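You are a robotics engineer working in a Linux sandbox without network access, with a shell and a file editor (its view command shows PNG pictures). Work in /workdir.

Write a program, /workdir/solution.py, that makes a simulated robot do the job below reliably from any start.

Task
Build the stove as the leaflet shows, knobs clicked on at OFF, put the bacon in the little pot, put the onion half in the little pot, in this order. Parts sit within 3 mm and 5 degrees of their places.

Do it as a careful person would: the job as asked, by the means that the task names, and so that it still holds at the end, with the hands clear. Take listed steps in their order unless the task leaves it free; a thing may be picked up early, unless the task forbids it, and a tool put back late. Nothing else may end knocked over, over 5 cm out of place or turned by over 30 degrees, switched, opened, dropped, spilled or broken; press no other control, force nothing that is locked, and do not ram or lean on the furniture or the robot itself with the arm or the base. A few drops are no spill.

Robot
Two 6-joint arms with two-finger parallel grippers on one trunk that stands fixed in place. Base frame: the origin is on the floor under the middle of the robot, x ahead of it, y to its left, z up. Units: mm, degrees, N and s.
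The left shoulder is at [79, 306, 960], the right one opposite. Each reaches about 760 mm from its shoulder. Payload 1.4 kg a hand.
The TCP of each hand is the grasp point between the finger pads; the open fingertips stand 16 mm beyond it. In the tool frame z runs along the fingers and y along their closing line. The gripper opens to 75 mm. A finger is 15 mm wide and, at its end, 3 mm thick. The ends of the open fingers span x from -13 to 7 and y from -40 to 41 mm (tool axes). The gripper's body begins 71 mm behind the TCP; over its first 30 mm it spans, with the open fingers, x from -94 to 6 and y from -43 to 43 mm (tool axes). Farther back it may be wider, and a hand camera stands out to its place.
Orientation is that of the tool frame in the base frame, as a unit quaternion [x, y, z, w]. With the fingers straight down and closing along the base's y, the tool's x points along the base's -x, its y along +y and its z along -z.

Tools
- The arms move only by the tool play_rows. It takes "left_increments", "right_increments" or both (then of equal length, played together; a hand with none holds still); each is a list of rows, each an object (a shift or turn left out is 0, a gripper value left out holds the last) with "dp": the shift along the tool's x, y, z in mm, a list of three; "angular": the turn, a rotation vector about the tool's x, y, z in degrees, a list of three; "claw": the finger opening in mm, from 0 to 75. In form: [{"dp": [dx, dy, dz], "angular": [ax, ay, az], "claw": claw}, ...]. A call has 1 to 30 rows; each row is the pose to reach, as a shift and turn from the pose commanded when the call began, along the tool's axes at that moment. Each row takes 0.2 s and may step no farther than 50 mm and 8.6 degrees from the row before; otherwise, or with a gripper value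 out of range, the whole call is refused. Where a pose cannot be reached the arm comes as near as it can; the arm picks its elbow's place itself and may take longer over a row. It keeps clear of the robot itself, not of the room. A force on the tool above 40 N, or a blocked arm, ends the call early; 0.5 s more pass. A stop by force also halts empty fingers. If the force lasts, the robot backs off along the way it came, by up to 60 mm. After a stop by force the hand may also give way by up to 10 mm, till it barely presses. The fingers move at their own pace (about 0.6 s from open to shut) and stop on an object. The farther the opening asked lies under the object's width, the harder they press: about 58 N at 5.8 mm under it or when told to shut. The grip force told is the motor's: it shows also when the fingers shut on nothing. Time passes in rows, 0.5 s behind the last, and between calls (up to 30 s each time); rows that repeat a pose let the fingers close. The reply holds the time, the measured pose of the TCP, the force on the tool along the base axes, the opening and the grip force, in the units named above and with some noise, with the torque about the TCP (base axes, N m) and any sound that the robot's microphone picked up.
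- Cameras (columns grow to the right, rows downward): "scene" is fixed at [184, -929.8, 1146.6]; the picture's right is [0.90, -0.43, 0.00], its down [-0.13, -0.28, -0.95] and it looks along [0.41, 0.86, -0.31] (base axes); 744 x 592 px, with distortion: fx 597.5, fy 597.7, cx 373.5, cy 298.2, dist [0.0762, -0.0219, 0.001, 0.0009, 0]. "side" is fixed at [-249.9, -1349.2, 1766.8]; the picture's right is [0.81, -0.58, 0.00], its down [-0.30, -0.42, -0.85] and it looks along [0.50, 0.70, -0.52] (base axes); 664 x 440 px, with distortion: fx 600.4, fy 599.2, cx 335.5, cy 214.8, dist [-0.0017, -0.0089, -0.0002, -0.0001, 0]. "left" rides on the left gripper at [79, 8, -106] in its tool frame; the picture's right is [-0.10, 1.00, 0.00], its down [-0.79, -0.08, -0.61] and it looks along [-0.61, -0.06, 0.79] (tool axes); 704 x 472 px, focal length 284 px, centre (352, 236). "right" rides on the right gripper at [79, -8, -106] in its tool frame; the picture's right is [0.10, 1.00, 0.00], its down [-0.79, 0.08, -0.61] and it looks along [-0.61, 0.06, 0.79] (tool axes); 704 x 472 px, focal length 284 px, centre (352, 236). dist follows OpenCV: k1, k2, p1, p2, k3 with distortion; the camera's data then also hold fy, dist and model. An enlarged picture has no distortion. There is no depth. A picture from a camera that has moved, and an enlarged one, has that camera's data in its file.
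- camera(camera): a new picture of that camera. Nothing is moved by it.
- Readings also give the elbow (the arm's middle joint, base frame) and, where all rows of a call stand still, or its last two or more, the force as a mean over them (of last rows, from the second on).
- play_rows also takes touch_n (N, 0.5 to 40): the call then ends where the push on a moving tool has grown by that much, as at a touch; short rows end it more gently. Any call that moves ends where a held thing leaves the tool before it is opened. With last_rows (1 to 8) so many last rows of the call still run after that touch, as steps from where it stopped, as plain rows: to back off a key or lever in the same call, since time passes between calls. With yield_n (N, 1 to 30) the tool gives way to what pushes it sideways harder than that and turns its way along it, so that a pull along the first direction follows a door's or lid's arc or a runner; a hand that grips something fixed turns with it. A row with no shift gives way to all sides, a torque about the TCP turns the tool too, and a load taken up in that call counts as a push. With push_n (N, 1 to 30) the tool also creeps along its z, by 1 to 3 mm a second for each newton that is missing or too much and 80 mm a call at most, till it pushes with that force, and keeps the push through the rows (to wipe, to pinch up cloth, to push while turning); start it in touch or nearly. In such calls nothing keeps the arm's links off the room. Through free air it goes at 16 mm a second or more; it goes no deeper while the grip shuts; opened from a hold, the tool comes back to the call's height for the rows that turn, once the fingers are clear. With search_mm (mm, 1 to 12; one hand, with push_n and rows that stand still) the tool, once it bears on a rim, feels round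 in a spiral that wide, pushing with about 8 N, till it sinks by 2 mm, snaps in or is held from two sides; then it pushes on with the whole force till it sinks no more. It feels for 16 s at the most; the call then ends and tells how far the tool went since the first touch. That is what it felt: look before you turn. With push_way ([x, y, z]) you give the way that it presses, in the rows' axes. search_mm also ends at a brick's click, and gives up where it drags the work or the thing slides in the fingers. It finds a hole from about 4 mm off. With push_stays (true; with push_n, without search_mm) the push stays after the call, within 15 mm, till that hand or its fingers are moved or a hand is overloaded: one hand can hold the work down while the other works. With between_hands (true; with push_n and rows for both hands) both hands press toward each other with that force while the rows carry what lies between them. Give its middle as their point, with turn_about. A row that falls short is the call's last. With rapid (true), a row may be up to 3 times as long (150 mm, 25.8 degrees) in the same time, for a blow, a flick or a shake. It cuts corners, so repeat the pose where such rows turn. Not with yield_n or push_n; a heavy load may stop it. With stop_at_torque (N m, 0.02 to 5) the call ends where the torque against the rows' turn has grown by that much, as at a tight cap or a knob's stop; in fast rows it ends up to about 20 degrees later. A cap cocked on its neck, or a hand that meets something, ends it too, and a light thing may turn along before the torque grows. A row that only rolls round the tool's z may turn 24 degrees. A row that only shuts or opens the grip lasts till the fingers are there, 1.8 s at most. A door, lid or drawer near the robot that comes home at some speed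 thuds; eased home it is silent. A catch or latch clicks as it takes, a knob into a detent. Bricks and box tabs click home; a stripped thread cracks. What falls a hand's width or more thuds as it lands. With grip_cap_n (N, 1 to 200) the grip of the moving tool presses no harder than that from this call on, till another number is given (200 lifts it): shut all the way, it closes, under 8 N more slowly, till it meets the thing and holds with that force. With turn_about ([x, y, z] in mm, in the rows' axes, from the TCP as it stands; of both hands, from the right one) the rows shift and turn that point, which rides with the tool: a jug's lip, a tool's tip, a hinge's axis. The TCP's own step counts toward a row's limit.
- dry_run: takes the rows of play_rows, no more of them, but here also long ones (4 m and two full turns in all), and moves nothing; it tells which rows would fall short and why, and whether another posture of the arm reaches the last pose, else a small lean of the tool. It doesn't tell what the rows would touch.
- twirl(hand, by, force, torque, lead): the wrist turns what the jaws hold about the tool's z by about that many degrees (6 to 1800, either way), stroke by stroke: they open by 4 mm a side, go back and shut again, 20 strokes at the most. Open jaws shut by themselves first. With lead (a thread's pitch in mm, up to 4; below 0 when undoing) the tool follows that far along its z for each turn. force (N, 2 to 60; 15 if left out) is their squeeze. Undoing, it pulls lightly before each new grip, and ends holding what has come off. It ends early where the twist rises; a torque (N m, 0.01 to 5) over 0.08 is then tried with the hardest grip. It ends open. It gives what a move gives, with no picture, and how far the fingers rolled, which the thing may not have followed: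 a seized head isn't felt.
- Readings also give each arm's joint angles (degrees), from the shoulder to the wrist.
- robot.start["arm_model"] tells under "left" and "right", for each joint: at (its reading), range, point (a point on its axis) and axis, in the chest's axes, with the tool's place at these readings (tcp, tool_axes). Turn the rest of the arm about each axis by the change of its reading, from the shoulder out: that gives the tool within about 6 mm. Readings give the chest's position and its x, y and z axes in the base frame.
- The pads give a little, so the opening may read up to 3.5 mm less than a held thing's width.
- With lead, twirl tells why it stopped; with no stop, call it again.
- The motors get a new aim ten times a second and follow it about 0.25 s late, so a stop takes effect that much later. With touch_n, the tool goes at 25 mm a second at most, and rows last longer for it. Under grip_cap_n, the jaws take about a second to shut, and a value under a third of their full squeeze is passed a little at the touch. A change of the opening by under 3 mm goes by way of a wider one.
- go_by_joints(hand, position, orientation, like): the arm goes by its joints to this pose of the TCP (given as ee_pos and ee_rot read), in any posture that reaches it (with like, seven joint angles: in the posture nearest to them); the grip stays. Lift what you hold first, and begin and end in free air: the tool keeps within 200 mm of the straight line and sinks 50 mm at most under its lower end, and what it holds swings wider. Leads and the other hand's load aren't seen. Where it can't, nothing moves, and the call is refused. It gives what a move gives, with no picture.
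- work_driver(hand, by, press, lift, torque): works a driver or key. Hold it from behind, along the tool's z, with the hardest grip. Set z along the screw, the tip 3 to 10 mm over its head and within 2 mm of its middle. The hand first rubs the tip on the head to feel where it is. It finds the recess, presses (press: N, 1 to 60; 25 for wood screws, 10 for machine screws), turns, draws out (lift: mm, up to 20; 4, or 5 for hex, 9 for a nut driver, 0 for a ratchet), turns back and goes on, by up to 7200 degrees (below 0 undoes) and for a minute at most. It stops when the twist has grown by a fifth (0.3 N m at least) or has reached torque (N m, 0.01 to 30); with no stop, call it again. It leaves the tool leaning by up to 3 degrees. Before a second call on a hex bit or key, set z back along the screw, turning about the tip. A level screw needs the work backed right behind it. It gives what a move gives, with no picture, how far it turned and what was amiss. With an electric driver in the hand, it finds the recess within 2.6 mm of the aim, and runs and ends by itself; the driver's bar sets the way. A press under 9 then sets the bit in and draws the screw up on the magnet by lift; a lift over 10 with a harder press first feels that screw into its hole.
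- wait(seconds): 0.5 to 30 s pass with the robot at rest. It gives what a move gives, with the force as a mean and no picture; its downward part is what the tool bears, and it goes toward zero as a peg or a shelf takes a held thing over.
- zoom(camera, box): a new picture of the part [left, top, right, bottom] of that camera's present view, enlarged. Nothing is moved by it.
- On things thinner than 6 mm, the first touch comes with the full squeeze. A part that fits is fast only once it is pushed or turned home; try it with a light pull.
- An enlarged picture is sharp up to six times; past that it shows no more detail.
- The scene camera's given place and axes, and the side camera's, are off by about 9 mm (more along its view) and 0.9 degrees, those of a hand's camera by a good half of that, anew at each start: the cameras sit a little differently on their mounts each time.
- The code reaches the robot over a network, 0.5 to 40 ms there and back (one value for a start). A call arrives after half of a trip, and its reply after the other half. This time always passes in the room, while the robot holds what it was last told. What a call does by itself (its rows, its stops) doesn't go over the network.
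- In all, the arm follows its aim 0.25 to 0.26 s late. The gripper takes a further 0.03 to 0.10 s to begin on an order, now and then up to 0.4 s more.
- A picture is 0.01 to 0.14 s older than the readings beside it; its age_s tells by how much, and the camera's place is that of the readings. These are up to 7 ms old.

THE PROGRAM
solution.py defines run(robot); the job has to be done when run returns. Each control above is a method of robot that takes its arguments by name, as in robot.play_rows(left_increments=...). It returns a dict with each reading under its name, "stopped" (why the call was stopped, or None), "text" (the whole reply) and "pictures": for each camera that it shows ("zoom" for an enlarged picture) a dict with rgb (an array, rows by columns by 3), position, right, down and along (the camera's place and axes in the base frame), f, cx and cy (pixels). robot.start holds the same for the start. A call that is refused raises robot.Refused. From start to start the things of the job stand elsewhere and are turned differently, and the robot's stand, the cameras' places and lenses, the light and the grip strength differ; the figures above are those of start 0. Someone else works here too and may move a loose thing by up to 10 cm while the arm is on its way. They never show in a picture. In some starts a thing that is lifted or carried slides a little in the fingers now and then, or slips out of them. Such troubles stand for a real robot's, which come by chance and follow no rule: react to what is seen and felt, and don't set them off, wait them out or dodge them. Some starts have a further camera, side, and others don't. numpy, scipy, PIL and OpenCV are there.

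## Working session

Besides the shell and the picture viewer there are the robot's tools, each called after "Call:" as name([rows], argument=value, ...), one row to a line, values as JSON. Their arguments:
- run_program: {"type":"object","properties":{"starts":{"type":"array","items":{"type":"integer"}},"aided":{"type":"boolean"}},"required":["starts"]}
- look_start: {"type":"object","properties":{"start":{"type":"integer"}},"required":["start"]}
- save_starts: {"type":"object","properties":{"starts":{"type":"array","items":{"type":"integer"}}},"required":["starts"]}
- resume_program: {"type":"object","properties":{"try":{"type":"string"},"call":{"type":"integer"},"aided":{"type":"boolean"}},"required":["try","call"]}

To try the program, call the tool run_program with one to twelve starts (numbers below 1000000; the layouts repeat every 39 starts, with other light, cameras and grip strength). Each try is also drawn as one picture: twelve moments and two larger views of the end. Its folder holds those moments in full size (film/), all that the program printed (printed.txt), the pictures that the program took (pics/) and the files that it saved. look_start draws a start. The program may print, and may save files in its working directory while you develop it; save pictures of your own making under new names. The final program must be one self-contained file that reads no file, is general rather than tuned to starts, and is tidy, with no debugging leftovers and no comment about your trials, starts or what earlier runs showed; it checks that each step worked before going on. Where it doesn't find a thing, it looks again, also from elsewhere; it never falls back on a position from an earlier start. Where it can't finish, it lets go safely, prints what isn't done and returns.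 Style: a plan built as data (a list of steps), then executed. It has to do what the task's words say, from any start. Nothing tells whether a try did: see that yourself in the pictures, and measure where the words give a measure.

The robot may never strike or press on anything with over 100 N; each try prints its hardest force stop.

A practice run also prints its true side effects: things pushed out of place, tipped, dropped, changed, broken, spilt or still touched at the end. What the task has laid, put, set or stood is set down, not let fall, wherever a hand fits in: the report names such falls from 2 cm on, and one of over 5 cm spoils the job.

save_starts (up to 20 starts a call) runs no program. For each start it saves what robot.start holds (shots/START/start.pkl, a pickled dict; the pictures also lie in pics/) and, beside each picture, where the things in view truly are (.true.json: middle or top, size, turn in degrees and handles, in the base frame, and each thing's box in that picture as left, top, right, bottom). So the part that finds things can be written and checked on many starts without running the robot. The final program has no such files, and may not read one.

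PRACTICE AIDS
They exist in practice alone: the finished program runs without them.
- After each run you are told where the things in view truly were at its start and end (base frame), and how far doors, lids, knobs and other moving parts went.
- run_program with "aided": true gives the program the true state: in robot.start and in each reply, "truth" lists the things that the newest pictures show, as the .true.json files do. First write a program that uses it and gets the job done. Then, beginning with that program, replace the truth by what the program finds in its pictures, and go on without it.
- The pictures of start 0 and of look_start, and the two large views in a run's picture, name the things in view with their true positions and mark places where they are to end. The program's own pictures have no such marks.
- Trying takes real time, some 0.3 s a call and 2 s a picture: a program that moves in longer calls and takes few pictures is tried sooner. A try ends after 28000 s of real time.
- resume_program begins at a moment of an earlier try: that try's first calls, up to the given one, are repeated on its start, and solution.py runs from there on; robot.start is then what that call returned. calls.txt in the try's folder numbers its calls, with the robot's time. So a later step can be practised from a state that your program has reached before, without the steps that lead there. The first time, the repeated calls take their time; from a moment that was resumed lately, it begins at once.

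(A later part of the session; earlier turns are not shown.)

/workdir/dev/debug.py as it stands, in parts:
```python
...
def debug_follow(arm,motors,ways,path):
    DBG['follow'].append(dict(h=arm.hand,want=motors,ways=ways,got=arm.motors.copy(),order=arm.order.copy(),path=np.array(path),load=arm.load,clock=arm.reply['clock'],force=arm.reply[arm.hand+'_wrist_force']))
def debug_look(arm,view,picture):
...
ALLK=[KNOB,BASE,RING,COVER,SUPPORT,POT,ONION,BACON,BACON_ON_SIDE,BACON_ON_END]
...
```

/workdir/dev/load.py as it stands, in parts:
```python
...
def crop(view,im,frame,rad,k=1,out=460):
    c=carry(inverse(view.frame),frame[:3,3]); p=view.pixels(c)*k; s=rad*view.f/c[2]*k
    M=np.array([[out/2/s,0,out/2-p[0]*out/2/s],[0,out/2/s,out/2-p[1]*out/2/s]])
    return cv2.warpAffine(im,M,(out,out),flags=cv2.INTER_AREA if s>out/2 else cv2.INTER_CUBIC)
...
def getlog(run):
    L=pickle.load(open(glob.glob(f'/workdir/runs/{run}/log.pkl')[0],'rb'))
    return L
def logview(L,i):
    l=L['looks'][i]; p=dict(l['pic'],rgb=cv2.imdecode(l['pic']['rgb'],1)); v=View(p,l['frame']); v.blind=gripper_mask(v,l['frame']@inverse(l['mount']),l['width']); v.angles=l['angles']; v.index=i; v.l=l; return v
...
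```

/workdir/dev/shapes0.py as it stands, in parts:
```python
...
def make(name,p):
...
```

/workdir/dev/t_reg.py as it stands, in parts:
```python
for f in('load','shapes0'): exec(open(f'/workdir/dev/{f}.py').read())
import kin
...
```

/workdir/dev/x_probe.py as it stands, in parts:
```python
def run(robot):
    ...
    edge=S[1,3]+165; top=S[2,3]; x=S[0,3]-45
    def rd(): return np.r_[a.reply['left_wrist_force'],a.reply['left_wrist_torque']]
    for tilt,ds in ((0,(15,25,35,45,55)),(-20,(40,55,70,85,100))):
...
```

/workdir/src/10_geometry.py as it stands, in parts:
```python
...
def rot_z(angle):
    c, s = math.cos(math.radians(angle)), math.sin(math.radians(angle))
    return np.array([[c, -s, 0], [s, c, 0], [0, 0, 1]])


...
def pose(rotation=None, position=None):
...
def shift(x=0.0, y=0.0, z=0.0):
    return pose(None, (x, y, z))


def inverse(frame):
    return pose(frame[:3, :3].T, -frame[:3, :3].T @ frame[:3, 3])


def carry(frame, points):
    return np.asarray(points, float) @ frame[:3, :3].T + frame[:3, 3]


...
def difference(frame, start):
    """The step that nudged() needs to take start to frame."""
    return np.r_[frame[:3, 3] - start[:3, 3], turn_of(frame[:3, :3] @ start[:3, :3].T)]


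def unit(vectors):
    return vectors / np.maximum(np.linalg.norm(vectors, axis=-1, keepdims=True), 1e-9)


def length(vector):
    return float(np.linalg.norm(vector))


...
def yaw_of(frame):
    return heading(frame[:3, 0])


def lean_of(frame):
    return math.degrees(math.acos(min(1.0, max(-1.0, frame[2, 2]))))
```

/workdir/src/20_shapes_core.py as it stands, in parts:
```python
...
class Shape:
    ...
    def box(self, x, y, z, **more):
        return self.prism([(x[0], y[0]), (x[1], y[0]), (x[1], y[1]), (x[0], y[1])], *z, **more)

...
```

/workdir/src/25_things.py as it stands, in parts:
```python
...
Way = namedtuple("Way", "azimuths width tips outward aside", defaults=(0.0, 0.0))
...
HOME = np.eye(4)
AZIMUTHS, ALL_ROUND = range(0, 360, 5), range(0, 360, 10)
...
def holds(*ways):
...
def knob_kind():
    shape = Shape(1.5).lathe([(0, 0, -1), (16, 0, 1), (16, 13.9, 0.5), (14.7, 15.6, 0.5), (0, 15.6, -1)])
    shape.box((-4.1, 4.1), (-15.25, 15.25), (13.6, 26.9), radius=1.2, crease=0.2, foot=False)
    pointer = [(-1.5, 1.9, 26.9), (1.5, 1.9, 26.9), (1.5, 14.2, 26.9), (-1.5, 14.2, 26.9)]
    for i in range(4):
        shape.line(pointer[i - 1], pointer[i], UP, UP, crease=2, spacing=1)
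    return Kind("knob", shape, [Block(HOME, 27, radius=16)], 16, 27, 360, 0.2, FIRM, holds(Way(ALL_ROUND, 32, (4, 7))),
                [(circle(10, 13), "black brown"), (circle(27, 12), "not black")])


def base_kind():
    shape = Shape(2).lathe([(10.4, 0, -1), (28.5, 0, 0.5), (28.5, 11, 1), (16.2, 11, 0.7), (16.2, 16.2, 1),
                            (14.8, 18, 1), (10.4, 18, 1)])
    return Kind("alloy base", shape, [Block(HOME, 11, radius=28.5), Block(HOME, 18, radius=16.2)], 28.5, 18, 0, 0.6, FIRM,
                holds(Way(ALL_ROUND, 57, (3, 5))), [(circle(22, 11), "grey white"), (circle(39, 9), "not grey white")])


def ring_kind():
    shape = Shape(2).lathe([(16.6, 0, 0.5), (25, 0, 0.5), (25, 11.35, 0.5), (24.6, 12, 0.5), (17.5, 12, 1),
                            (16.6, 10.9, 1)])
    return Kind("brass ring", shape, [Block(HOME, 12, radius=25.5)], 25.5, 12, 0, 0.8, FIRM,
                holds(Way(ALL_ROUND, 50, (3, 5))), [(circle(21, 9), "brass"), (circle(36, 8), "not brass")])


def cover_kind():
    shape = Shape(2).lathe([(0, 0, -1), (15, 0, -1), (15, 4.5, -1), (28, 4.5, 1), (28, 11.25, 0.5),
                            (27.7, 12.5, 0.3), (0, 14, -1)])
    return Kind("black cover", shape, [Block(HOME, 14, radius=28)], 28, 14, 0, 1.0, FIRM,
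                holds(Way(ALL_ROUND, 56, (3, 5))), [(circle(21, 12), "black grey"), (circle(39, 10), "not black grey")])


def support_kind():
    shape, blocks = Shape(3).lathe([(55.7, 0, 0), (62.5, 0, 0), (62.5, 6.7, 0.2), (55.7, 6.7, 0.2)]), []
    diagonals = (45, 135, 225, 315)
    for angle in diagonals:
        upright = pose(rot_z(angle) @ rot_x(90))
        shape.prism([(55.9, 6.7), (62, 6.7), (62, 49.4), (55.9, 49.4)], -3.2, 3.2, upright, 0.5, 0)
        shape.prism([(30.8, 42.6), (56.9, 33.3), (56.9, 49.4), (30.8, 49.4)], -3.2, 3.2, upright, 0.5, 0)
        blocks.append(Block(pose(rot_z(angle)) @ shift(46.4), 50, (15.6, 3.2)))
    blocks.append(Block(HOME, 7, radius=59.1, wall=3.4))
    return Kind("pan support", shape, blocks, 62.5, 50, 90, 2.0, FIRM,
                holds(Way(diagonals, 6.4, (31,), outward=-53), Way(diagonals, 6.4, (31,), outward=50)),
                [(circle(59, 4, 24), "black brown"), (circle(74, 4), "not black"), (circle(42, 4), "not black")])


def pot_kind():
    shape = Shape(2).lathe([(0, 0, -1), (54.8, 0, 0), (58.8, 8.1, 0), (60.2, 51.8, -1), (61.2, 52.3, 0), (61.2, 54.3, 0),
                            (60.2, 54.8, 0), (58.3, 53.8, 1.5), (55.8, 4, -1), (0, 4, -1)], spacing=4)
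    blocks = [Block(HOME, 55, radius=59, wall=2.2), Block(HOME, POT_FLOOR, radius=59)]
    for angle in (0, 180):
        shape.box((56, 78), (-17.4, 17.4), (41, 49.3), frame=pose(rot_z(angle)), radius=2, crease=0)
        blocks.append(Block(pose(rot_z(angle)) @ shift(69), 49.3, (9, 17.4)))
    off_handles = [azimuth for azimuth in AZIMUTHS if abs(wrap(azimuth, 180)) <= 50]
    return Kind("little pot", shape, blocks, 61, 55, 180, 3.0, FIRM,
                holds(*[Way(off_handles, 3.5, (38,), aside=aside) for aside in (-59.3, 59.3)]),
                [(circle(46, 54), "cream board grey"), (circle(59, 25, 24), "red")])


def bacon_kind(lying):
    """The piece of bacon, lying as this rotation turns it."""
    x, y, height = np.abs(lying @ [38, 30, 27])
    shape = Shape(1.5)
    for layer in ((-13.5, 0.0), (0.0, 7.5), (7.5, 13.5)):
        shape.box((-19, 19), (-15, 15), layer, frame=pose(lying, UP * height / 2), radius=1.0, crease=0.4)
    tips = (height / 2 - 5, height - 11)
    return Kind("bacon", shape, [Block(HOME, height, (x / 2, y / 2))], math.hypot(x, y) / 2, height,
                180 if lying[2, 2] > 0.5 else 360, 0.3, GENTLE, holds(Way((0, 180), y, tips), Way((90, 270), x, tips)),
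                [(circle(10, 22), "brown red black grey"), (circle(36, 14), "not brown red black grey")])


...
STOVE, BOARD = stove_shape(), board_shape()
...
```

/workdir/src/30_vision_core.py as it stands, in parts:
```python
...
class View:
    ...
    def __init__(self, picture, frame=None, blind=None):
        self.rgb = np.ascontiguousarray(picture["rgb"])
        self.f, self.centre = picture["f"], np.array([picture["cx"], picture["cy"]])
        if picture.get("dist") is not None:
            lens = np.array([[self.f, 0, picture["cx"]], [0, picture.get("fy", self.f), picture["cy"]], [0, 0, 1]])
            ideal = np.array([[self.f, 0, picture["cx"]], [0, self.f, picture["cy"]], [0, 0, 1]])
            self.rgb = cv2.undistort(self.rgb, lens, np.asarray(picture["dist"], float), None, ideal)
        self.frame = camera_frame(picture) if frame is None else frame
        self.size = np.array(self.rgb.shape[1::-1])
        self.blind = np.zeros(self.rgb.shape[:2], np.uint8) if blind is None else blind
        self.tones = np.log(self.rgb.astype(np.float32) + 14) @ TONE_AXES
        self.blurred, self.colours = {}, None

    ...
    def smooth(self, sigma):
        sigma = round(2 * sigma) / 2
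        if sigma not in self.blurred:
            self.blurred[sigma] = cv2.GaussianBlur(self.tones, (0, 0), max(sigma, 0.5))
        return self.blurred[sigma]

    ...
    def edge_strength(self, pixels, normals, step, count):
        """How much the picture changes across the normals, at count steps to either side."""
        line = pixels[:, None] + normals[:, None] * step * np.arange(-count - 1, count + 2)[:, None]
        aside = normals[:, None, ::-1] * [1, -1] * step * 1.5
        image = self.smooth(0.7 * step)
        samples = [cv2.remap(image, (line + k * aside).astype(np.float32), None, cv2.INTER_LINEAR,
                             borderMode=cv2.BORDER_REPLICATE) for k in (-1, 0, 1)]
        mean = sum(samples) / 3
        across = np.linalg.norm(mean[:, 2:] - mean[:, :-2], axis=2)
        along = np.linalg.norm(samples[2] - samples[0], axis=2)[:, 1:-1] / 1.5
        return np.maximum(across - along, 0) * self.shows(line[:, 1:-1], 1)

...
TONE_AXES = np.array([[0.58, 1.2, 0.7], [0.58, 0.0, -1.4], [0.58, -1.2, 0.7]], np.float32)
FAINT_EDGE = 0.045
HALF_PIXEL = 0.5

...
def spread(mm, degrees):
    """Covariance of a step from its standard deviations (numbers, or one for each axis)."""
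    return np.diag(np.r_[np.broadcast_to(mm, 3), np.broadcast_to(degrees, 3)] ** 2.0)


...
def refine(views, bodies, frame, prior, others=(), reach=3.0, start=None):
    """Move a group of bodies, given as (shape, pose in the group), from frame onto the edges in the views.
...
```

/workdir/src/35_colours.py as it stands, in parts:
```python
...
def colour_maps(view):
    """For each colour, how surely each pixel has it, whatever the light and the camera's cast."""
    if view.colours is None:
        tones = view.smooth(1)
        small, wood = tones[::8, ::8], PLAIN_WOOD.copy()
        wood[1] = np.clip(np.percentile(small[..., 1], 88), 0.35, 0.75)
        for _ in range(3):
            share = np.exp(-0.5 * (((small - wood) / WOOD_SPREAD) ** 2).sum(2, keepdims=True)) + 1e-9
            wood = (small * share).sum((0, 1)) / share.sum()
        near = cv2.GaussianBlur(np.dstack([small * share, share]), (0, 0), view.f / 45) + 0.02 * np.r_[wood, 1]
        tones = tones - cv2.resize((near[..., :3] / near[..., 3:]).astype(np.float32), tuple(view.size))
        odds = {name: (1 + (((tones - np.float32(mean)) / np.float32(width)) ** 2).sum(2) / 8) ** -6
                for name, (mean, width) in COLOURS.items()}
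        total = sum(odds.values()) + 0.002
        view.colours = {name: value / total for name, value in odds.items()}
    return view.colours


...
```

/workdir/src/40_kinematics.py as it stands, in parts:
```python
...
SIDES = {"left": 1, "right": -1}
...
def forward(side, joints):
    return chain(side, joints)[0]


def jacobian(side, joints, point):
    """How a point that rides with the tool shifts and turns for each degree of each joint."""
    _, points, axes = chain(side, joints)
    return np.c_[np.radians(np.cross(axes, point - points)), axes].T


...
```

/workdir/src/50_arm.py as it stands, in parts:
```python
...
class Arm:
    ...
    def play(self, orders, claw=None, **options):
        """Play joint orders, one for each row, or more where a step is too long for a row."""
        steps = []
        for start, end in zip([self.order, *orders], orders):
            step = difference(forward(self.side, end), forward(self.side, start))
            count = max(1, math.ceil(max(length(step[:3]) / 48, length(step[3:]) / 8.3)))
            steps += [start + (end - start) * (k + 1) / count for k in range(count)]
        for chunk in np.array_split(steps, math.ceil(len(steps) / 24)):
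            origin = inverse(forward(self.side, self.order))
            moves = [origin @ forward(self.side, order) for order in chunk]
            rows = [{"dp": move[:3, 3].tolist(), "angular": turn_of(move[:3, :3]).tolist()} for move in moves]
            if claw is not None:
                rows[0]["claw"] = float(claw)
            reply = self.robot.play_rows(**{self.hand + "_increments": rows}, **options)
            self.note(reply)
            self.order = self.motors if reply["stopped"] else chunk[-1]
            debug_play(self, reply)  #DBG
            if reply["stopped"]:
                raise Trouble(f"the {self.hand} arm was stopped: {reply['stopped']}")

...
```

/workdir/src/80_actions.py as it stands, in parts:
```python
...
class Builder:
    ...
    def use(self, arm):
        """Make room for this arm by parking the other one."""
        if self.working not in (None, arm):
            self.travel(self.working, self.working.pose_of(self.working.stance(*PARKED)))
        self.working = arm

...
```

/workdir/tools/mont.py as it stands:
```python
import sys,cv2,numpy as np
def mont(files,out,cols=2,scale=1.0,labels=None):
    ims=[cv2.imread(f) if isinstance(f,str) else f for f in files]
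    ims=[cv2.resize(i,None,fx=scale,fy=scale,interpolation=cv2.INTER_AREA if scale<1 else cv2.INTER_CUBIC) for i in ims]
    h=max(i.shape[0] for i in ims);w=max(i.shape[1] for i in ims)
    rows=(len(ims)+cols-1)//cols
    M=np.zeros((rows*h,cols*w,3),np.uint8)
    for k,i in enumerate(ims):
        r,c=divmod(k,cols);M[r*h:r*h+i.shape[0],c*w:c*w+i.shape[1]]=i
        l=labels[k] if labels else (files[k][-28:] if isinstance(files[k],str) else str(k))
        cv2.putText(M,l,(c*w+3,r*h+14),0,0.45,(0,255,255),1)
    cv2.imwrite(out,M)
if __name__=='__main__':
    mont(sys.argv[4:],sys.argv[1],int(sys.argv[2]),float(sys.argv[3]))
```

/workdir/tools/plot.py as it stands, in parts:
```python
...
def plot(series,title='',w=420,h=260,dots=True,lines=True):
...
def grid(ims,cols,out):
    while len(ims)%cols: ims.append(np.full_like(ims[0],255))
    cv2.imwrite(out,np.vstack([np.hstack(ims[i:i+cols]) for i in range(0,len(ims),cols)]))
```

```bash
cd /workdir && python - <<'E'
p='src/30_vision_core.py'; s=open(p).read()
s=s.replace('''            self.blurred[sigma] = cv2.GaussianBlur(self.tones, (0, 0), max(sigma, 0.5))
''','''            self.blurred[sigma] = cv2.GaussianBlur(self.rgb.astype(np.float32) + DARKNESS, (0, 0), max(sigma, 0.5))
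''')
s=s.replace("np.log(self.rgb.astype(np.float32) + 14)","np.log(self.rgb.astype(np.float32) + DARKNESS)")
s=s.replace('''        across = np.linalg.norm(mean[:, 2:] - mean[:, :-2], axis=2)
        along = np.linalg.norm(samples[2] - samples[0], axis=2)[:, 1:-1] / 1.5
''','''        level = 0.75 * maximum_filter(mean, (1, 9, 1))[:, 1:-1]
        across = np.linalg.norm((mean[:, 2:] - mean[:, :-2]) / level @ TONE_AXES, axis=2)
        along = np.linalg.norm((samples[2] - samples[0])[:, 1:-1] / level @ TONE_AXES, axis=2) / 1.5
''')
s=s.replace("FAINT_EDGE = 0.045\n","DARKNESS, FAINT_EDGE = 14, 0.045\n")
open(p,'w').write(s)
p='src/35_colours.py'; s=open(p).read()
s=s.replace("tones = view.smooth(1)","tones = cv2.GaussianBlur(view.tones, (0, 0), 1)")
open(p,'w').write(s)
E
cat > dev/t_bias.py <<'E'
exec(open('/workdir/dev/load.py').read())
import collections
SH=[k.shape for k in ALLK]+[STOVE,BOARD]
SEATZ={0:3.3,1:5.0,2:16.8,3:24.2,4:0,5:50}
R=collections.defaultdict(list)
for run in sys.argv[1:]:
    L=getlog(run); st=pose(rot_z(L['state'][3]),L['state'][:3]); table=st[2,3]-52
    for f in L['fits']:
        if f['score']<.5: continue
        v=logview(L,f['i']); v.frame=f['view']; k=ALLK[f['kind']]; others=[(SH[j],fr) for j,fr in f['others']]
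        eye=v.frame[:3,3]
        fit=refine([v],[(k.shape,HOME)],f['frame'],spread(20,1 if f['what']!='in hand' else 3),others,reach=1.5)
        if f['what']=='check' and f['kind'] in SEATZ:
            S=refine([v],[(STOVE,HOME)],others[0][1],spread(20,5),others[1:]+[(k.shape,f['frame'])],reach=1.5)
            e=(inverse(S.frame)@fit.frame)[:3,3]; seat=(inverse(others[0][1])@f['expected'])[:3,3].round(); seat[2]=SEATZ[f['kind']]
            if length(e[:2]-seat[:2])>5: continue
            p=carry(S.frame,seat); ray=p-eye; d=fit.frame[:3,3]-p
            R[k.name,'check'].append('%.1f%%/%.1f(%.2f)'%(-100*d@ray/(ray@ray),length(np.cross(d,unit(ray))),fit.score))
        elif f['what']=='inspect' and lean_of(f['frame'])<2:
            z=table+9*(f['expected'][2,3]>table+5)
            R[k.name,'inspect'].append('%.1f%%(%.2f)'%(100*(fit.frame[2,3]-z)/(eye[2]-z),fit.score))
for k in sorted(R): print(*k,' '.join(R[k]))
E
python dev/t_bias.py 012_start12 015_start9 015_start12
```

```text
alloy base check 1.3%/0.3(0.66) 2.4%/0.4(0.56) 1.1%/0.4(0.66) 1.7%/0.8(0.61) 1.3%/0.3(0.67) 1.9%/0.7(0.57)
alloy base inspect 2.2%(0.78) 1.2%(0.78) 1.6%(0.79) 1.0%(0.78) 2.0%(0.78) 1.0%(0.78)
bacon inspect -3.8%(0.70) -2.0%(0.65) -2.9%(0.64) -2.2%(0.75)
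black cover check -0.1%/0.2(0.78) -0.3%/0.9(0.76) 0.5%/1.5(0.80)
black cover inspect 0.0%(0.82) -1.1%(0.78) 0.1%(0.84) -0.5%(0.88)
brass ring check 2.5%/1.2(0.70) 2.3%/1.1(0.66) 2.6%/0.8(0.73)
brass ring inspect 3.2%(0.74) -2.3%(0.74) -2.3%(0.74) -2.4%(0.74) 3.3%(0.75) -2.4%(0.73) 2.9%(0.71) 3.0%(0.68) 2.9%(0.71) 2.7%(0.69) 2.7%(0.71) 2.8%(0.73)
knob check -1.3%/0.3(0.73) -1.6%/0.3(0.71) -1.3%/0.3(0.67) -1.0%/0.4(0.59) -1.3%/0.2(0.74) -1.2%/0.3(0.72)
knob inspect 0.6%(0.81) 0.0%(0.82) -1.4%(0.79) -1.3%(0.74) 0.2%(0.80) -0.0%(0.80)
little pot check 1.1%/3.1(0.60)
little pot inspect 1.5%(0.51) 1.9%(0.53)
onion half inspect -0.8%(0.71)
pan support check 0.6%/0.7(0.69) 0.7%/1.3(0.69) 0.8%/1.2(0.68)
pan support inspect 1.5%(0.69) 1.9%(0.73) 2.0%(0.73)
```

```bash
cd /workdir && cat > /tmp/a.py <<'E'
exec(open('/workdir/dev/load.py').read())
L=getlog('015_start9'); ims=[]
for i in (24,27,18,23):
    f=[f for f in L['fits'] if f['i']==i][0]; v=logview(L,i); v.frame=f['view']; k=ALLK[f['kind']]
    im=cv2.resize(v.rgb[...,::-1],None,fx=4,fy=4,interpolation=cv2.INTER_CUBIC)
    ims.append(crop(v,im,f['frame']@shift(z=7),k.radius+8,k=4,out=700))
cv2.imwrite('view/f.png',np.vstack([np.hstack(ims[:2]),np.hstack(ims[2:])]))
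E
python /tmp/a.py
```

```text
(no output)
```

View /workdir/view/f.png

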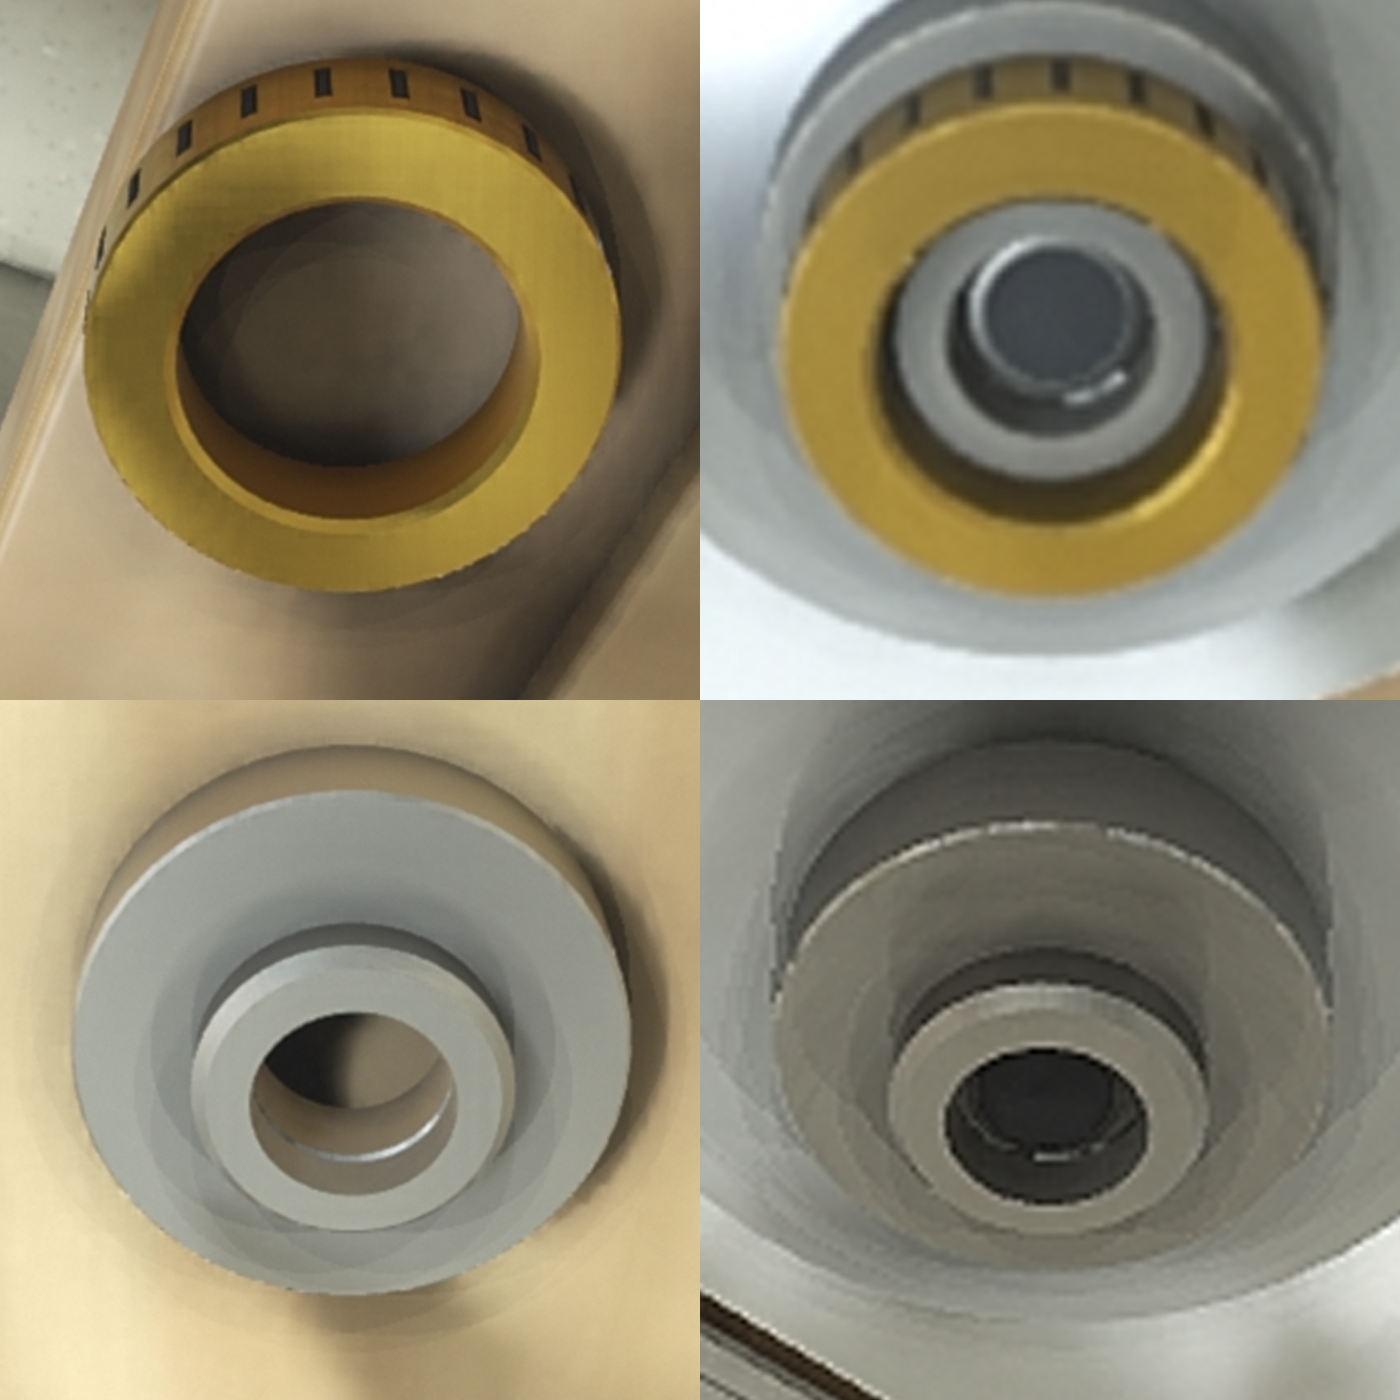

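```bash
cd /workdir && cat > dev/t_ba3.py <<'E'
for f in('load','shapes0','ba'): exec(open(f'/workdir/dev/{f}.py').read())
PAR.update(base=dict(r=28.9,h=11.3,cr=16.4,ch=16.4,cr2=15,H=18,ir=10.55),ring=dict(r=25.65,h=11.35,r2=25.2,H=12,ir2=18,ir=17,ih=10.9),
 cover=dict(r=28,z0=4.5,z1=11.25,r2=27.7,z2=12.5),knob=dict(r=15.85,h=13.9,r2=14.55,h2=15.6,bl=15.1,bw=4.1,H=26.9,p0=1.9,p1=14.1,pw=1.5),
 support=dict(r=63,ir=56.1,h=6.7,p0=56.3,p1=62.5,pw=3.2,H=49.7,a0=31,az0=42.8,az1=33.5),pot=dict(r=61.8,H=55.5,ir=58.9,rb=59.4,zb=8.1,hx=78.8,hy=17.5,hz0=41.4,hz1=49.8))
try: PAR.update(pickle.load(open('dev/par3.pkl','rb')))
except Exception: pass
SH=[k.shape for k in ALLK]+[STOVE,BOARD]
NM=['knob','base','ring','cover','support','pot']; SEATZ={0:3.3,1:5.0,2:16.8,3:24.2,4:0,5:50}
runs=[a for a in sys.argv[1:] if '_' in a]; logs=[getlog(r) for r in runs]
for n in [a for a in sys.argv[1:] if '_' not in a]:
    j=NM.index(n); par=PAR[n]; its=[]; S0=make(n,par)
    for L in logs:
        table=L['state'][2]-52
        for f in L['fits']:
            if f['kind']!=j or f['score']<.5: continue
            v=logview(L,f['i']); v.frame=f['view']; others=[(SH[m],fr) for m,fr in f['others']]; eye=v.frame[:3,3]; F=f['frame'].copy(); F0=F.copy()
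            if f['what']=='check':
                S=refine([v],[(STOVE,HOME)],others[0][1],spread(20,5),others[1:]+[(S0,F)],reach=1.5)
                e=inverse(S.frame)@F; seat=(inverse(others[0][1])@f['expected'])[:3,3].round(); seat[2]=SEATZ[j]
                if length(e[:2,3]-seat[:2])>5: continue
                F0=S.frame@pose(rot_z(yaw_of(e)),seat); pr=spread((1,1,.3) if j<5 else (5,5,.3),(.3,.3,3))
                F[:3,3]=eye+(F[:3,3]-eye)*(F0[2,3]-eye[2])/(F[2,3]-eye[2])
            elif f['what']=='inspect' and lean_of(F)<2:
                z=table+9*(F[2,3]>table+7.2); F[:3,3]=eye+(F[:3,3]-eye)*(z-eye[2])/(F[2,3]-eye[2]); F0=pose(rot_z(yaw_of(F)),F[:3,3]); pr=spread((9,9,1.5),(.5,.5,3))
            else: pr=spread(9,3)
            F=refine([v],[(S0,HOME)],F0,pr,others,reach=1,start=F).frame
            its.append(dict(views=[v],build=lambda p:[(make(n,p),I4)],frame=F,frame0=F0,prior=pr,others=others,what=f['what']))
    print(n,len(its)); ba(its,par,['z2'] if n=='cover' else [],widths=(.4,.3,.3,.25,.25,.2) if n!='pot' else (.7,.5,.5,.4,.3,.3),psig=.5)
    print('  dz',[(it['what'][0:3],round(float(difference(it['frame'],it['frame0'])[2]),1)) for it in its])
    try: P=pickle.load(open('dev/par3.pkl','rb'))
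    except Exception: P={}
    P[n]=par; pickle.dump(P,open('dev/par3.pkl','wb'))
E
export OMP_NUM_THREADS=1 OPENBLAS_NUM_THREADS=1; R="012_start12 015_start9 015_start12"; time (python dev/t_ba3.py $R base ring knob & python dev/t_ba3.py $R cover support pot; wait)
```

```text
cover 13
r=27.76(0.05) z0=5.13(0.07) z1=12.48(0.05) r2=27.76(0.06) 
 scores [0.73 0.86 0.83 0.78 0.76 0.75 0.85 0.83 0.85 0.87 0.87 0.83 0.82]
  dz [('ins', 0.6), ('in ', 0.1), ('che', -0.1), ('ins', -1.1), ('in ', -0.2), ('che', 0.0), ('ins', 0.5), ('in ', 1.4), ('in ', 1.5), ('in ', 1.4), ('ins', -0.2), ('in ', 1.3), ('che', -0.1)]
support 13
r=63.54(0.07) ir=56.32(0.06) h=6.10(0.07) p0=56.83(0.08) p1=62.82(0.08) pw=3.33(0.02) H=49.10(0.09) a0=31.20(0.07) az0=42.26(0.14) az1=33.40(0.17) 
 scores [0.7  0.75 0.7  0.74 0.76 0.71 0.66 0.68 0.72 0.77 0.77 0.72 0.68]
  dz [('ins', -1.9), ('in ', -1.6), ('che', -0.1), ('ins', 0.9), ('in ', -1.6), ('che', 0.1), ('ins', -2.2), ('ins', -2.1), ('in ', -1.6), ('ins', 1.4), ('ins', 1.6), ('in ', -1.3), ('che', 0.2)]
pot 5
r=61.95(0.11) H=54.02(0.16) ir=58.42(0.10) rb=59.67(0.15) zb=8.87(0.27) hx=77.94(0.14) hy=17.50(0.22) hz0=40.64(0.27) hz1=48.97(0.21) 
 scores [0.68 0.72 0.71 0.7  0.72]
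  dz [('ins', 2.1), ('in ', 0.7), ('ins', 3.6), ('in ', 0.5), ('che', -0.7)]
base 18
r=29.00(0.04) h=11.15(0.05) cr=16.33(0.03) ch=16.12(0.07) cr2=15.01(0.03) H=18.23(0.06) ir=10.53(0.02) 
 scores [0.76 0.65 0.68 0.76 0.65 0.56 0.78 0.65 0.68 0.77 0.67 0.64 0.75 0.62 0.7  0.76 0.67 0.59]
  dz [('ins', 1.2), ('in ', -1.8), ('che', -0.2), ('ins', -0.5), ('in ', -1.2), ('che', 0.3), ('ins', 0.1), ('in ', -1.7), ('che', -0.3), ('ins', -0.7), ('in ', -1.1), ('che', 0.3), ('ins', 0.7), ('in ', -1.8), ('che', -0.2), ('ins', -0.8), ('in ', -1.3), ('che', 0.2)]
ring 21
r=26.10(0.04) h=10.53(0.06) r2=25.64(0.04) H=11.24(0.04) ir2=18.15(0.03) ir=17.28(0.03) ih=10.09(0.04) 
 scores [0.78 0.78 0.78 0.77 0.79 0.77 0.77 0.76 0.67 0.74 0.78 0.69 0.7  0.76 0.77 0.73 0.74 0.71 0.8  0.69 0.75]
  dz [('ins', 0.5), ('ins', 0.4), ('ins', 0.5), ('ins', 0.4), ('ins', 0.6), ('ins', 0.3), ('ins', -0.0), ('ins', 0.2), ('in ', -2.7), ('che', -0.1), ('ins', 0.2), ('in ', -0.9), ('che', 0.2), ('ins', -0.2), ('ins', 0.1), ('in ', -1.4), ('in ', -0.8), ('in ', -0.3), ('ins', 0.2), ('in ', -1.4), ('che', 0.1)]
knob 18
r=15.88(0.03) h=13.31(0.10) r2=14.59(0.04) h2=15.70(0.09) bl=15.20(0.05) bw=4.08(0.03) H=26.63(0.11) p0=2.00(0.06) p1=14.29(0.07) pw=1.51(0.02) 
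 scores [0.77 0.76 0.73 0.78 0.68 0.72 0.76 0.75 0.66 0.71 0.65 0.57 0.76 0.7  0.73 0.75 0.65 0.72]
  dz [('ins', 2.0), ('in ', 1.1), ('che', -0.0), ('ins', 1.2), ('in ', 1.2), ('che', -0.2), ('ins', 6.8), ('in ', 1.7), ('che', -0.0), ('ins', -1.0), ('in ', 1.1), ('che', 0.0), ('ins', 1.4), ('in ', 1.1), ('che', -0.1), ('ins', 0.9), ('in ', 0.9), ('che', -0.1)]
real	0m7.181s
user	0m11.825s
sys	0m0.508s
```

```bash
cd /workdir && python - <<'E'
p='src/25_things.py'; s=open(p).read()
def rep(a,b):
    global s
    assert a in s,a
    s=s.replace(a,b)
rep("[(0, 0, -1), (16, 0, 1), (16, 13.9, 0.5), (14.7, 15.6, 0.5), (0, 15.6, -1)]","[(0, 0, -1), (15.9, 0, 1), (15.9, 13.3, 0.5), (14.6, 15.7, 0.5), (0, 15.7, -1)]")
rep("shape.box((-4.1, 4.1), (-15.25, 15.25), (13.6, 26.9)","shape.box((-4.1, 4.1), (-15.2, 15.2), (13.7, 26.6)")
rep("[(-1.5, 1.9, 26.9), (1.5, 1.9, 26.9), (1.5, 14.2, 26.9), (-1.5, 14.2, 26.9)]","[(-1.5, 2, 26.6), (1.5, 2, 26.6), (1.5, 14.3, 26.6), (-1.5, 14.3, 26.6)]")
rep("""[(10.4, 0, -1), (28.5, 0, 0.5), (28.5, 11, 1), (16.2, 11, 0.7), (16.2, 16.2, 1),
                            (14.8, 18, 1), (10.4, 18, 1)]""","""[(10.5, 0, -1), (29, 0, 0.5), (29, 11.15, 1), (16.35, 11.15, 0.7), (16.35, 16.1, 1),
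                            (15, 18.2, 1), (10.5, 18.2, 1)]""")
rep("""[(16.6, 0, 0.5), (25, 0, 0.5), (25, 11.35, 0.5), (24.6, 12, 0.5), (17.5, 12, 1),
                            (16.6, 10.9, 1)]""","""[(17.3, 0, 0.5), (26.1, 0, 0.5), (26.1, 10.5, 0.5), (25.65, 11.25, 0.5), (18.15, 11.25, 1),
                            (17.3, 10.1, 1)]""")
rep("holds(Way(ALL_ROUND, 50, (3, 5)))","holds(Way(ALL_ROUND, 51, (3, 5)))")
rep("""[(0, 0, -1), (15, 0, -1), (15, 4.5, -1), (28, 4.5, 1), (28, 11.25, 0.5),
                            (27.7, 12.5, 0.3), (0, 14, -1)]""","""[(0, 0, -1), (15, 0, -1), (15, 5.1, -1), (27.8, 5.1, 1), (27.8, 12.5, 0.5), (0, 14, -1)]""")
rep("[(55.7, 0, 0), (62.5, 0, 0), (62.5, 6.7, 0.2), (55.7, 6.7, 0.2)]","[(56.3, 0, 0), (63.5, 0, 0), (63.5, 6.1, 0.2), (56.3, 6.1, 0.2)]")
rep("[(55.9, 6.7), (62, 6.7), (62, 49.4), (55.9, 49.4)], -3.2, 3.2","[(56.8, 6.1), (62.8, 6.1), (62.8, 49.1), (56.8, 49.1)], -3.3, 3.3")
rep("[(30.8, 42.6), (56.9, 33.3), (56.9, 49.4), (30.8, 49.4)], -3.2, 3.2","[(31.2, 42.3), (57.8, 33.4), (57.8, 49.1), (31.2, 49.1)], -3.3, 3.3")
rep("""[(0, 0, -1), (54.8, 0, 0), (58.8, 8.1, 0), (60.2, 51.8, -1), (61.2, 52.3, 0), (61.2, 54.3, 0),
                            (60.2, 54.8, 0), (58.3, 53.8, 1.5), (55.8, 4, -1), (0, 4, -1)]""","""[(0, 0, -1), (55.7, 0, 0), (59.7, 8.9, 0), (61, 51, -1), (62, 51.5, 0), (62, 53.5, 0),
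                            (61, 54, 0), (58.4, 53, 1.5), (56.7, 4, -1), (0, 4, -1)]""")
rep("shape.box((56, 78), (-17.4, 17.4), (41, 49.3)","shape.box((56, 78), (-17.5, 17.5), (40.6, 49)")
rep("shape.box((-19, 19), (-15, 15), layer,","shape.box((-18.6, 18.6), (-14.7, 14.7), layer,")
rep("((-13.5, 0.0), (0.0, 7.5), (7.5, 13.5))","((-13.2, 0.0), (0.0, 7.3), (7.3, 13.2))")
open(p,'w').write(s)
E
cat > dev/t_follow.py <<'E'
exec(open('/workdir/dev/load.py').read())
L=getlog(sys.argv[1]); a,b=float(sys.argv[2]),float(sys.argv[3])
for f in L['follow']:
    if a<=f['clock']<=b:
        side=SIDES[f['h']]; p=f['path']
        print('%s %.0f n%d'%(f['h'][0],f['clock'],len(p)),'got',f['got'].round(1),'got-want',f['got']-f['want'],'ways',f['ways'].astype(int),'d',(p[-1]-p[0]).round(1),'dxyz',difference(forward(side,f['got']),forward(side,f['want']))[:3].round(1),f['force'])
E
python dev/t_follow.py 015_start9 400 440 | sed 's/  */ /g'
```

```text
l 400 n1 got [ 29.7 51.5 61.6 57.5 89.6 -16.1] got-want [-0.02 -0.07 -0.13 0.02 -0.03 -0.01] ways [0 0 0 0 0 0] d [0. 0. 0. 0. 0. 0.] dxyz [ 0.7 -0.3 1.1] [4.3, -1.6, 2.7]
l 404 n9 got [ 29.6 49.8 53.2 67. 89.5 -16.2] got-want [-0.05 -0.57 2.09 -1.91 -0.04 -0.07] ways [ 0 -1 -1 1 0 0] d [ -0. -1. -10.3 11.3 -0. -0. ] dxyz [ 0.3 0.2 -4.6] [0.4, -0.4, -2.2]
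l 410 n23 got [-34.8 4.9 96.9 76.8 92.1 -0.6] got-want [-0.13 -0.41 1.85 -1.67 -0.04 -0.16] ways [-1 -1 1 -1 1 1] d [-64.2 -44.8 43.1 10.1 2.5 15.6] dxyz [-0.9 0.1 -6.3] [4.3, 2.1, 1.4]
r 417 n26 got [ 8.2 26.4 104. 19.7 71.4 -25.3] got-want [ 0.26 0.56 -0.55 -0.11 -0.45 -0.54] ways [ 1 1 1 -1 -1 -1] d [ 42.2 19.5 10.2 -58.8 -17.7 -28.7] dxyz [ 2.2 3.3 -0.8] [0.5, -0.4, 2.0]
r 420 n9 got [ 8.8 31.4 109.1 9.1 72.6 -23.1] got-want [ 0.09 0.59 -0.65 -0.03 -0.63 0.17] ways [ 1 1 1 -1 1 1] d [ 0.4 4.2 5. -9.6 1.4 1.5] dxyz [ 2.1 3. -0.8] [-0.7, -0.3, 2.1]
r 421 n1 got [ 8.8 31.2 109. 10.1 73.1 -23.2] got-want [ 0.03 0.31 -0.09 0.04 -0.5 -0.1 ] ways [ 0 -1 0 1 1 0] d [0. 0. 0. 0. 0. 0.] dxyz [-0.7 1.5 -1.7] [-1.3, -1.1, -1.8]
r 422 n1 got [ 8.8 31.2 109. 10.1 73.1 -23.2] got-want [-0.01 0.28 -0.01 -0.01 -0.52 -0. ] ways [ 0 -1 0 0 1 0] d [0. 0. 0. 0. 0. 0.] dxyz [-1. 1.3 -1.7] [-0.9, -1.0, -1.9]
r 422 n1 got [ 8.8 31.2 108.9 10.2 73.1 -23.2] got-want [ 0.01 0.27 -0.04 0.02 -0.53 0.01] ways [ 0 -1 0 0 1 0] d [0. 0. 0. 0. 0. 0.] dxyz [-0.9 1.5 -1.6] [0.6, -0.9, -2.4]
r 428 n21 got [44.3 47. 56.2 45.6 89.3 7.8] got-want [ 0.54 0.14 0.97 2.17 -2.3 1.07] ways [ 1 -1 1 -1 1 1] d [ 34.9 16.4 -53.3 32.6 17.9 30.5] dxyz [-17.8 0.5 -10.5] [5.2, 5.5, -2.8]
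r 430 n7 got [44. 45.3 60.8 41.1 91. 4.8] got-want [ 0.23 -0.57 0.53 2.22 -2.16 0.66] ways [-1 -1 1 -1 1 -1] d [-0.2 -1.1 3.8 -6.3 3.6 -3.4] dxyz [-13.6 -0.6 -1.7] [3.3, 3.4, -4.6]
r 432 n1 got [44.2 45.3 60.9 40.8 91.2 4.9] got-want [ 0.17 0.04 0.1 2.54 -2.07 0.11] ways [ 0 0 0 -1 1 0] d [0. 0. 0. 0. 0. 0.] dxyz [-12.7 -1.6 -5.5] [-0.1, -1.2, -5.8]
r 432 n1 got [44.3 45.3 60.9 40.8 91.3 5. ] got-want [ 0.12 0.01 0.05 2.53 -1.93 0.15] ways [ 0 0 0 -1 1 0] d [0. 0. 0. 0. 0. 0.] dxyz [-12. -2. -4.8] [-0.2, -1.2, -4.9]
r 433 n1 got [44.3 45.4 60.9 40.7 91.3 5.3] got-want [-0.02 0.03 -0.04 2.53 -1.92 0.21] ways [ 0 0 0 -1 1 0] d [0. 0. 0. 0. 0. 0.] dxyz [-10.8 -2.8 -4.5] [0.2, -0.4, -3.7]
r 434 n1 got [44.3 45.4 60.9 40.7 91.3 5.3] got-want [-0. 0.01 0. 2.55 -1.97 0.05] ways [ 0 0 0 -1 1 0] d [0. 0. 0. 0. 0. 0.] dxyz [-11.1 -2.8 -4.6] [-1.8, -0.8, -4.6]
r 436 n5 got [44.3 45.7 61. 40.7 91. 5.2] got-want [ 0.01 -1.04 0.13 -0.07 -0.32 -0.1 ] ways [0 1 0 0 0 0] d [0. 1.2 0. 0. 0. 0. ] dxyz [-0.1 1.3 9. ] [-4.7, -3.0, -1.5]
r 437 n1 got [44.4 45.6 60.9 40.8 91. 5.2] got-want [ 0.08 -0.09 -0.13 0.03 0.03 0.03] ways [0 0 0 0 0 0] d [0. 0. 0. 0. 0. 0.] dxyz [-0.1 0.8 1.6] [-1.6, -3.0, -3.4]
```

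```bash
cd /workdir && cat > /tmp/a.py <<'E'
exec(open('/workdir/dev/load.py').read())
X=[];Y=[]
for run,tmax in (('014_start12',1e9),('015_start9',200),('015_start12',200),('015_start9',-1)):
    L=getlog(run); C={c[2].get('clock'):c[2] for c in L['calls'] if c[0]=='play_rows'}
    for f in L['follow']:
        h=f['h']
        if (f['clock']>tmax if tmax>0 else h=='left'): continue
        r=C[f['clock']]; side=SIDES[h]; T=forward(side,f['got']); J=jacobian(side,f['got'],T[:3,3])
        tau=np.degrees(J[:3]).T@np.array(r[h+'_wrist_force'])/1000+J[3:].T@np.array(r[h+'_wrist_torque'])
        X.append(tau); Y.append(f['got']-f['order'])
X=np.array(X);Y=np.array(Y)
for j in range(6):
    p=np.polyfit(X[:,j],Y[:,j],1); q=np.polyfit(Y[:,j],X[:,j],1); print(j+1,p,1/q[0],np.std(Y[:,j]-np.polyval(p,X[:,j])).round(2),X[:,j].std().round(2))
import matplotlib; matplotlib.use('Agg'); import matplotlib.pyplot as plt
fig,ax=plt.subplots(2,3,figsize=(13,7))
for j in range(6): ax.flat[j].plot(X[:,j],Y[:,j],'.'); ax.flat[j].grid()
plt.savefig('view/f.png')
E
python /tmp/a.py; cat tools/plot.py
```

```text
1 [0.57 0.03] 1.1468836912561324 0.23 0.41
2 [0.73 0.06] 1.1616377299302993 1.06 1.89
3 [ 0.58 -0.14] 0.9086279835592407 0.59 1.35
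4 [-0.06  0.33] -39.4179212900173 1.08 0.71
5 [ 4.79 -0.01] 6.511790772897779 0.79 0.28
6 [ 3.17 -0.01] 11.057686216643885 0.4 0.08
import cv2,numpy as np
COL=[(255,0,0),(0,140,0),(0,0,255),(200,0,200),(0,160,200),(90,90,90),(200,160,0)]
def plot(series,title='',w=420,h=260,dots=True,lines=True):
    im=np.full((h,w,3),255,np.uint8)
    X=np.concatenate([np.asarray(s[0],float) for s in series]);Y=np.concatenate([np.asarray(s[1],float) for s in series])
    x0,x1,y0,y1=X.min(),X.max()+1e-9,Y.min(),Y.max()+1e-9
    f=lambda x,y:(int(40+(x-x0)/(x1-x0)*(w-50)),int(h-20-(y-y0)/(y1-y0)*(h-40)))
    for v in np.linspace(y0,y1,5):
        cv2.line(im,f(x0,v),f(x1,v),(225,225,225));cv2.putText(im,f'{v:.3g}',(0,f(x0,v)[1]+3),0,.35,(0,0,0))
    for v in np.linspace(x0,x1,5): cv2.putText(im,f'{v:.3g}',(f(v,y0)[0]-15,h-5),0,.35,(0,0,0))
    for k,(x,y) in enumerate(series):
        P=[f(a,b) for a,b in zip(x,y)]
        if lines: cv2.polylines(im,[np.array(P)],False,COL[k%7],1,cv2.LINE_AA)
        if dots:
            for p in P: cv2.circle(im,p,2,COL[k%7],-1)
    cv2.putText(im,title,(45,12),0,.42,(0,0,0));return im
def grid(ims,cols,out):
    while len(ims)%cols: ims.append(np.full_like(ims[0],255))
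    cv2.imwrite(out,np.vstack([np.hstack(ims[i:i+cols]) for i in range(0,len(ims),cols)]))Traceback (most recent call last):
  File "/tmp/a.py", line 14, in <module>
    import matplotlib; matplotlib.use('Agg'); import matplotlib.pyplot as plt
    ^^^^^^^^^^^^^^^^^
ModuleNotFoundError: No module named 'matplotlib'
```

```bash
cd /workdir && sed -i '/^import matplotlib/,$d' /tmp/a.py && cat >> /tmp/a.py <<'E'
from plot import plot,grid
grid([plot([(X[:,j],Y[:,j])],'J%d'%(j+1),lines=False,h=300) for j in range(6)],3,'view/f.png')
E
python /tmp/a.py >/dev/null
```

```text
(no output)
```

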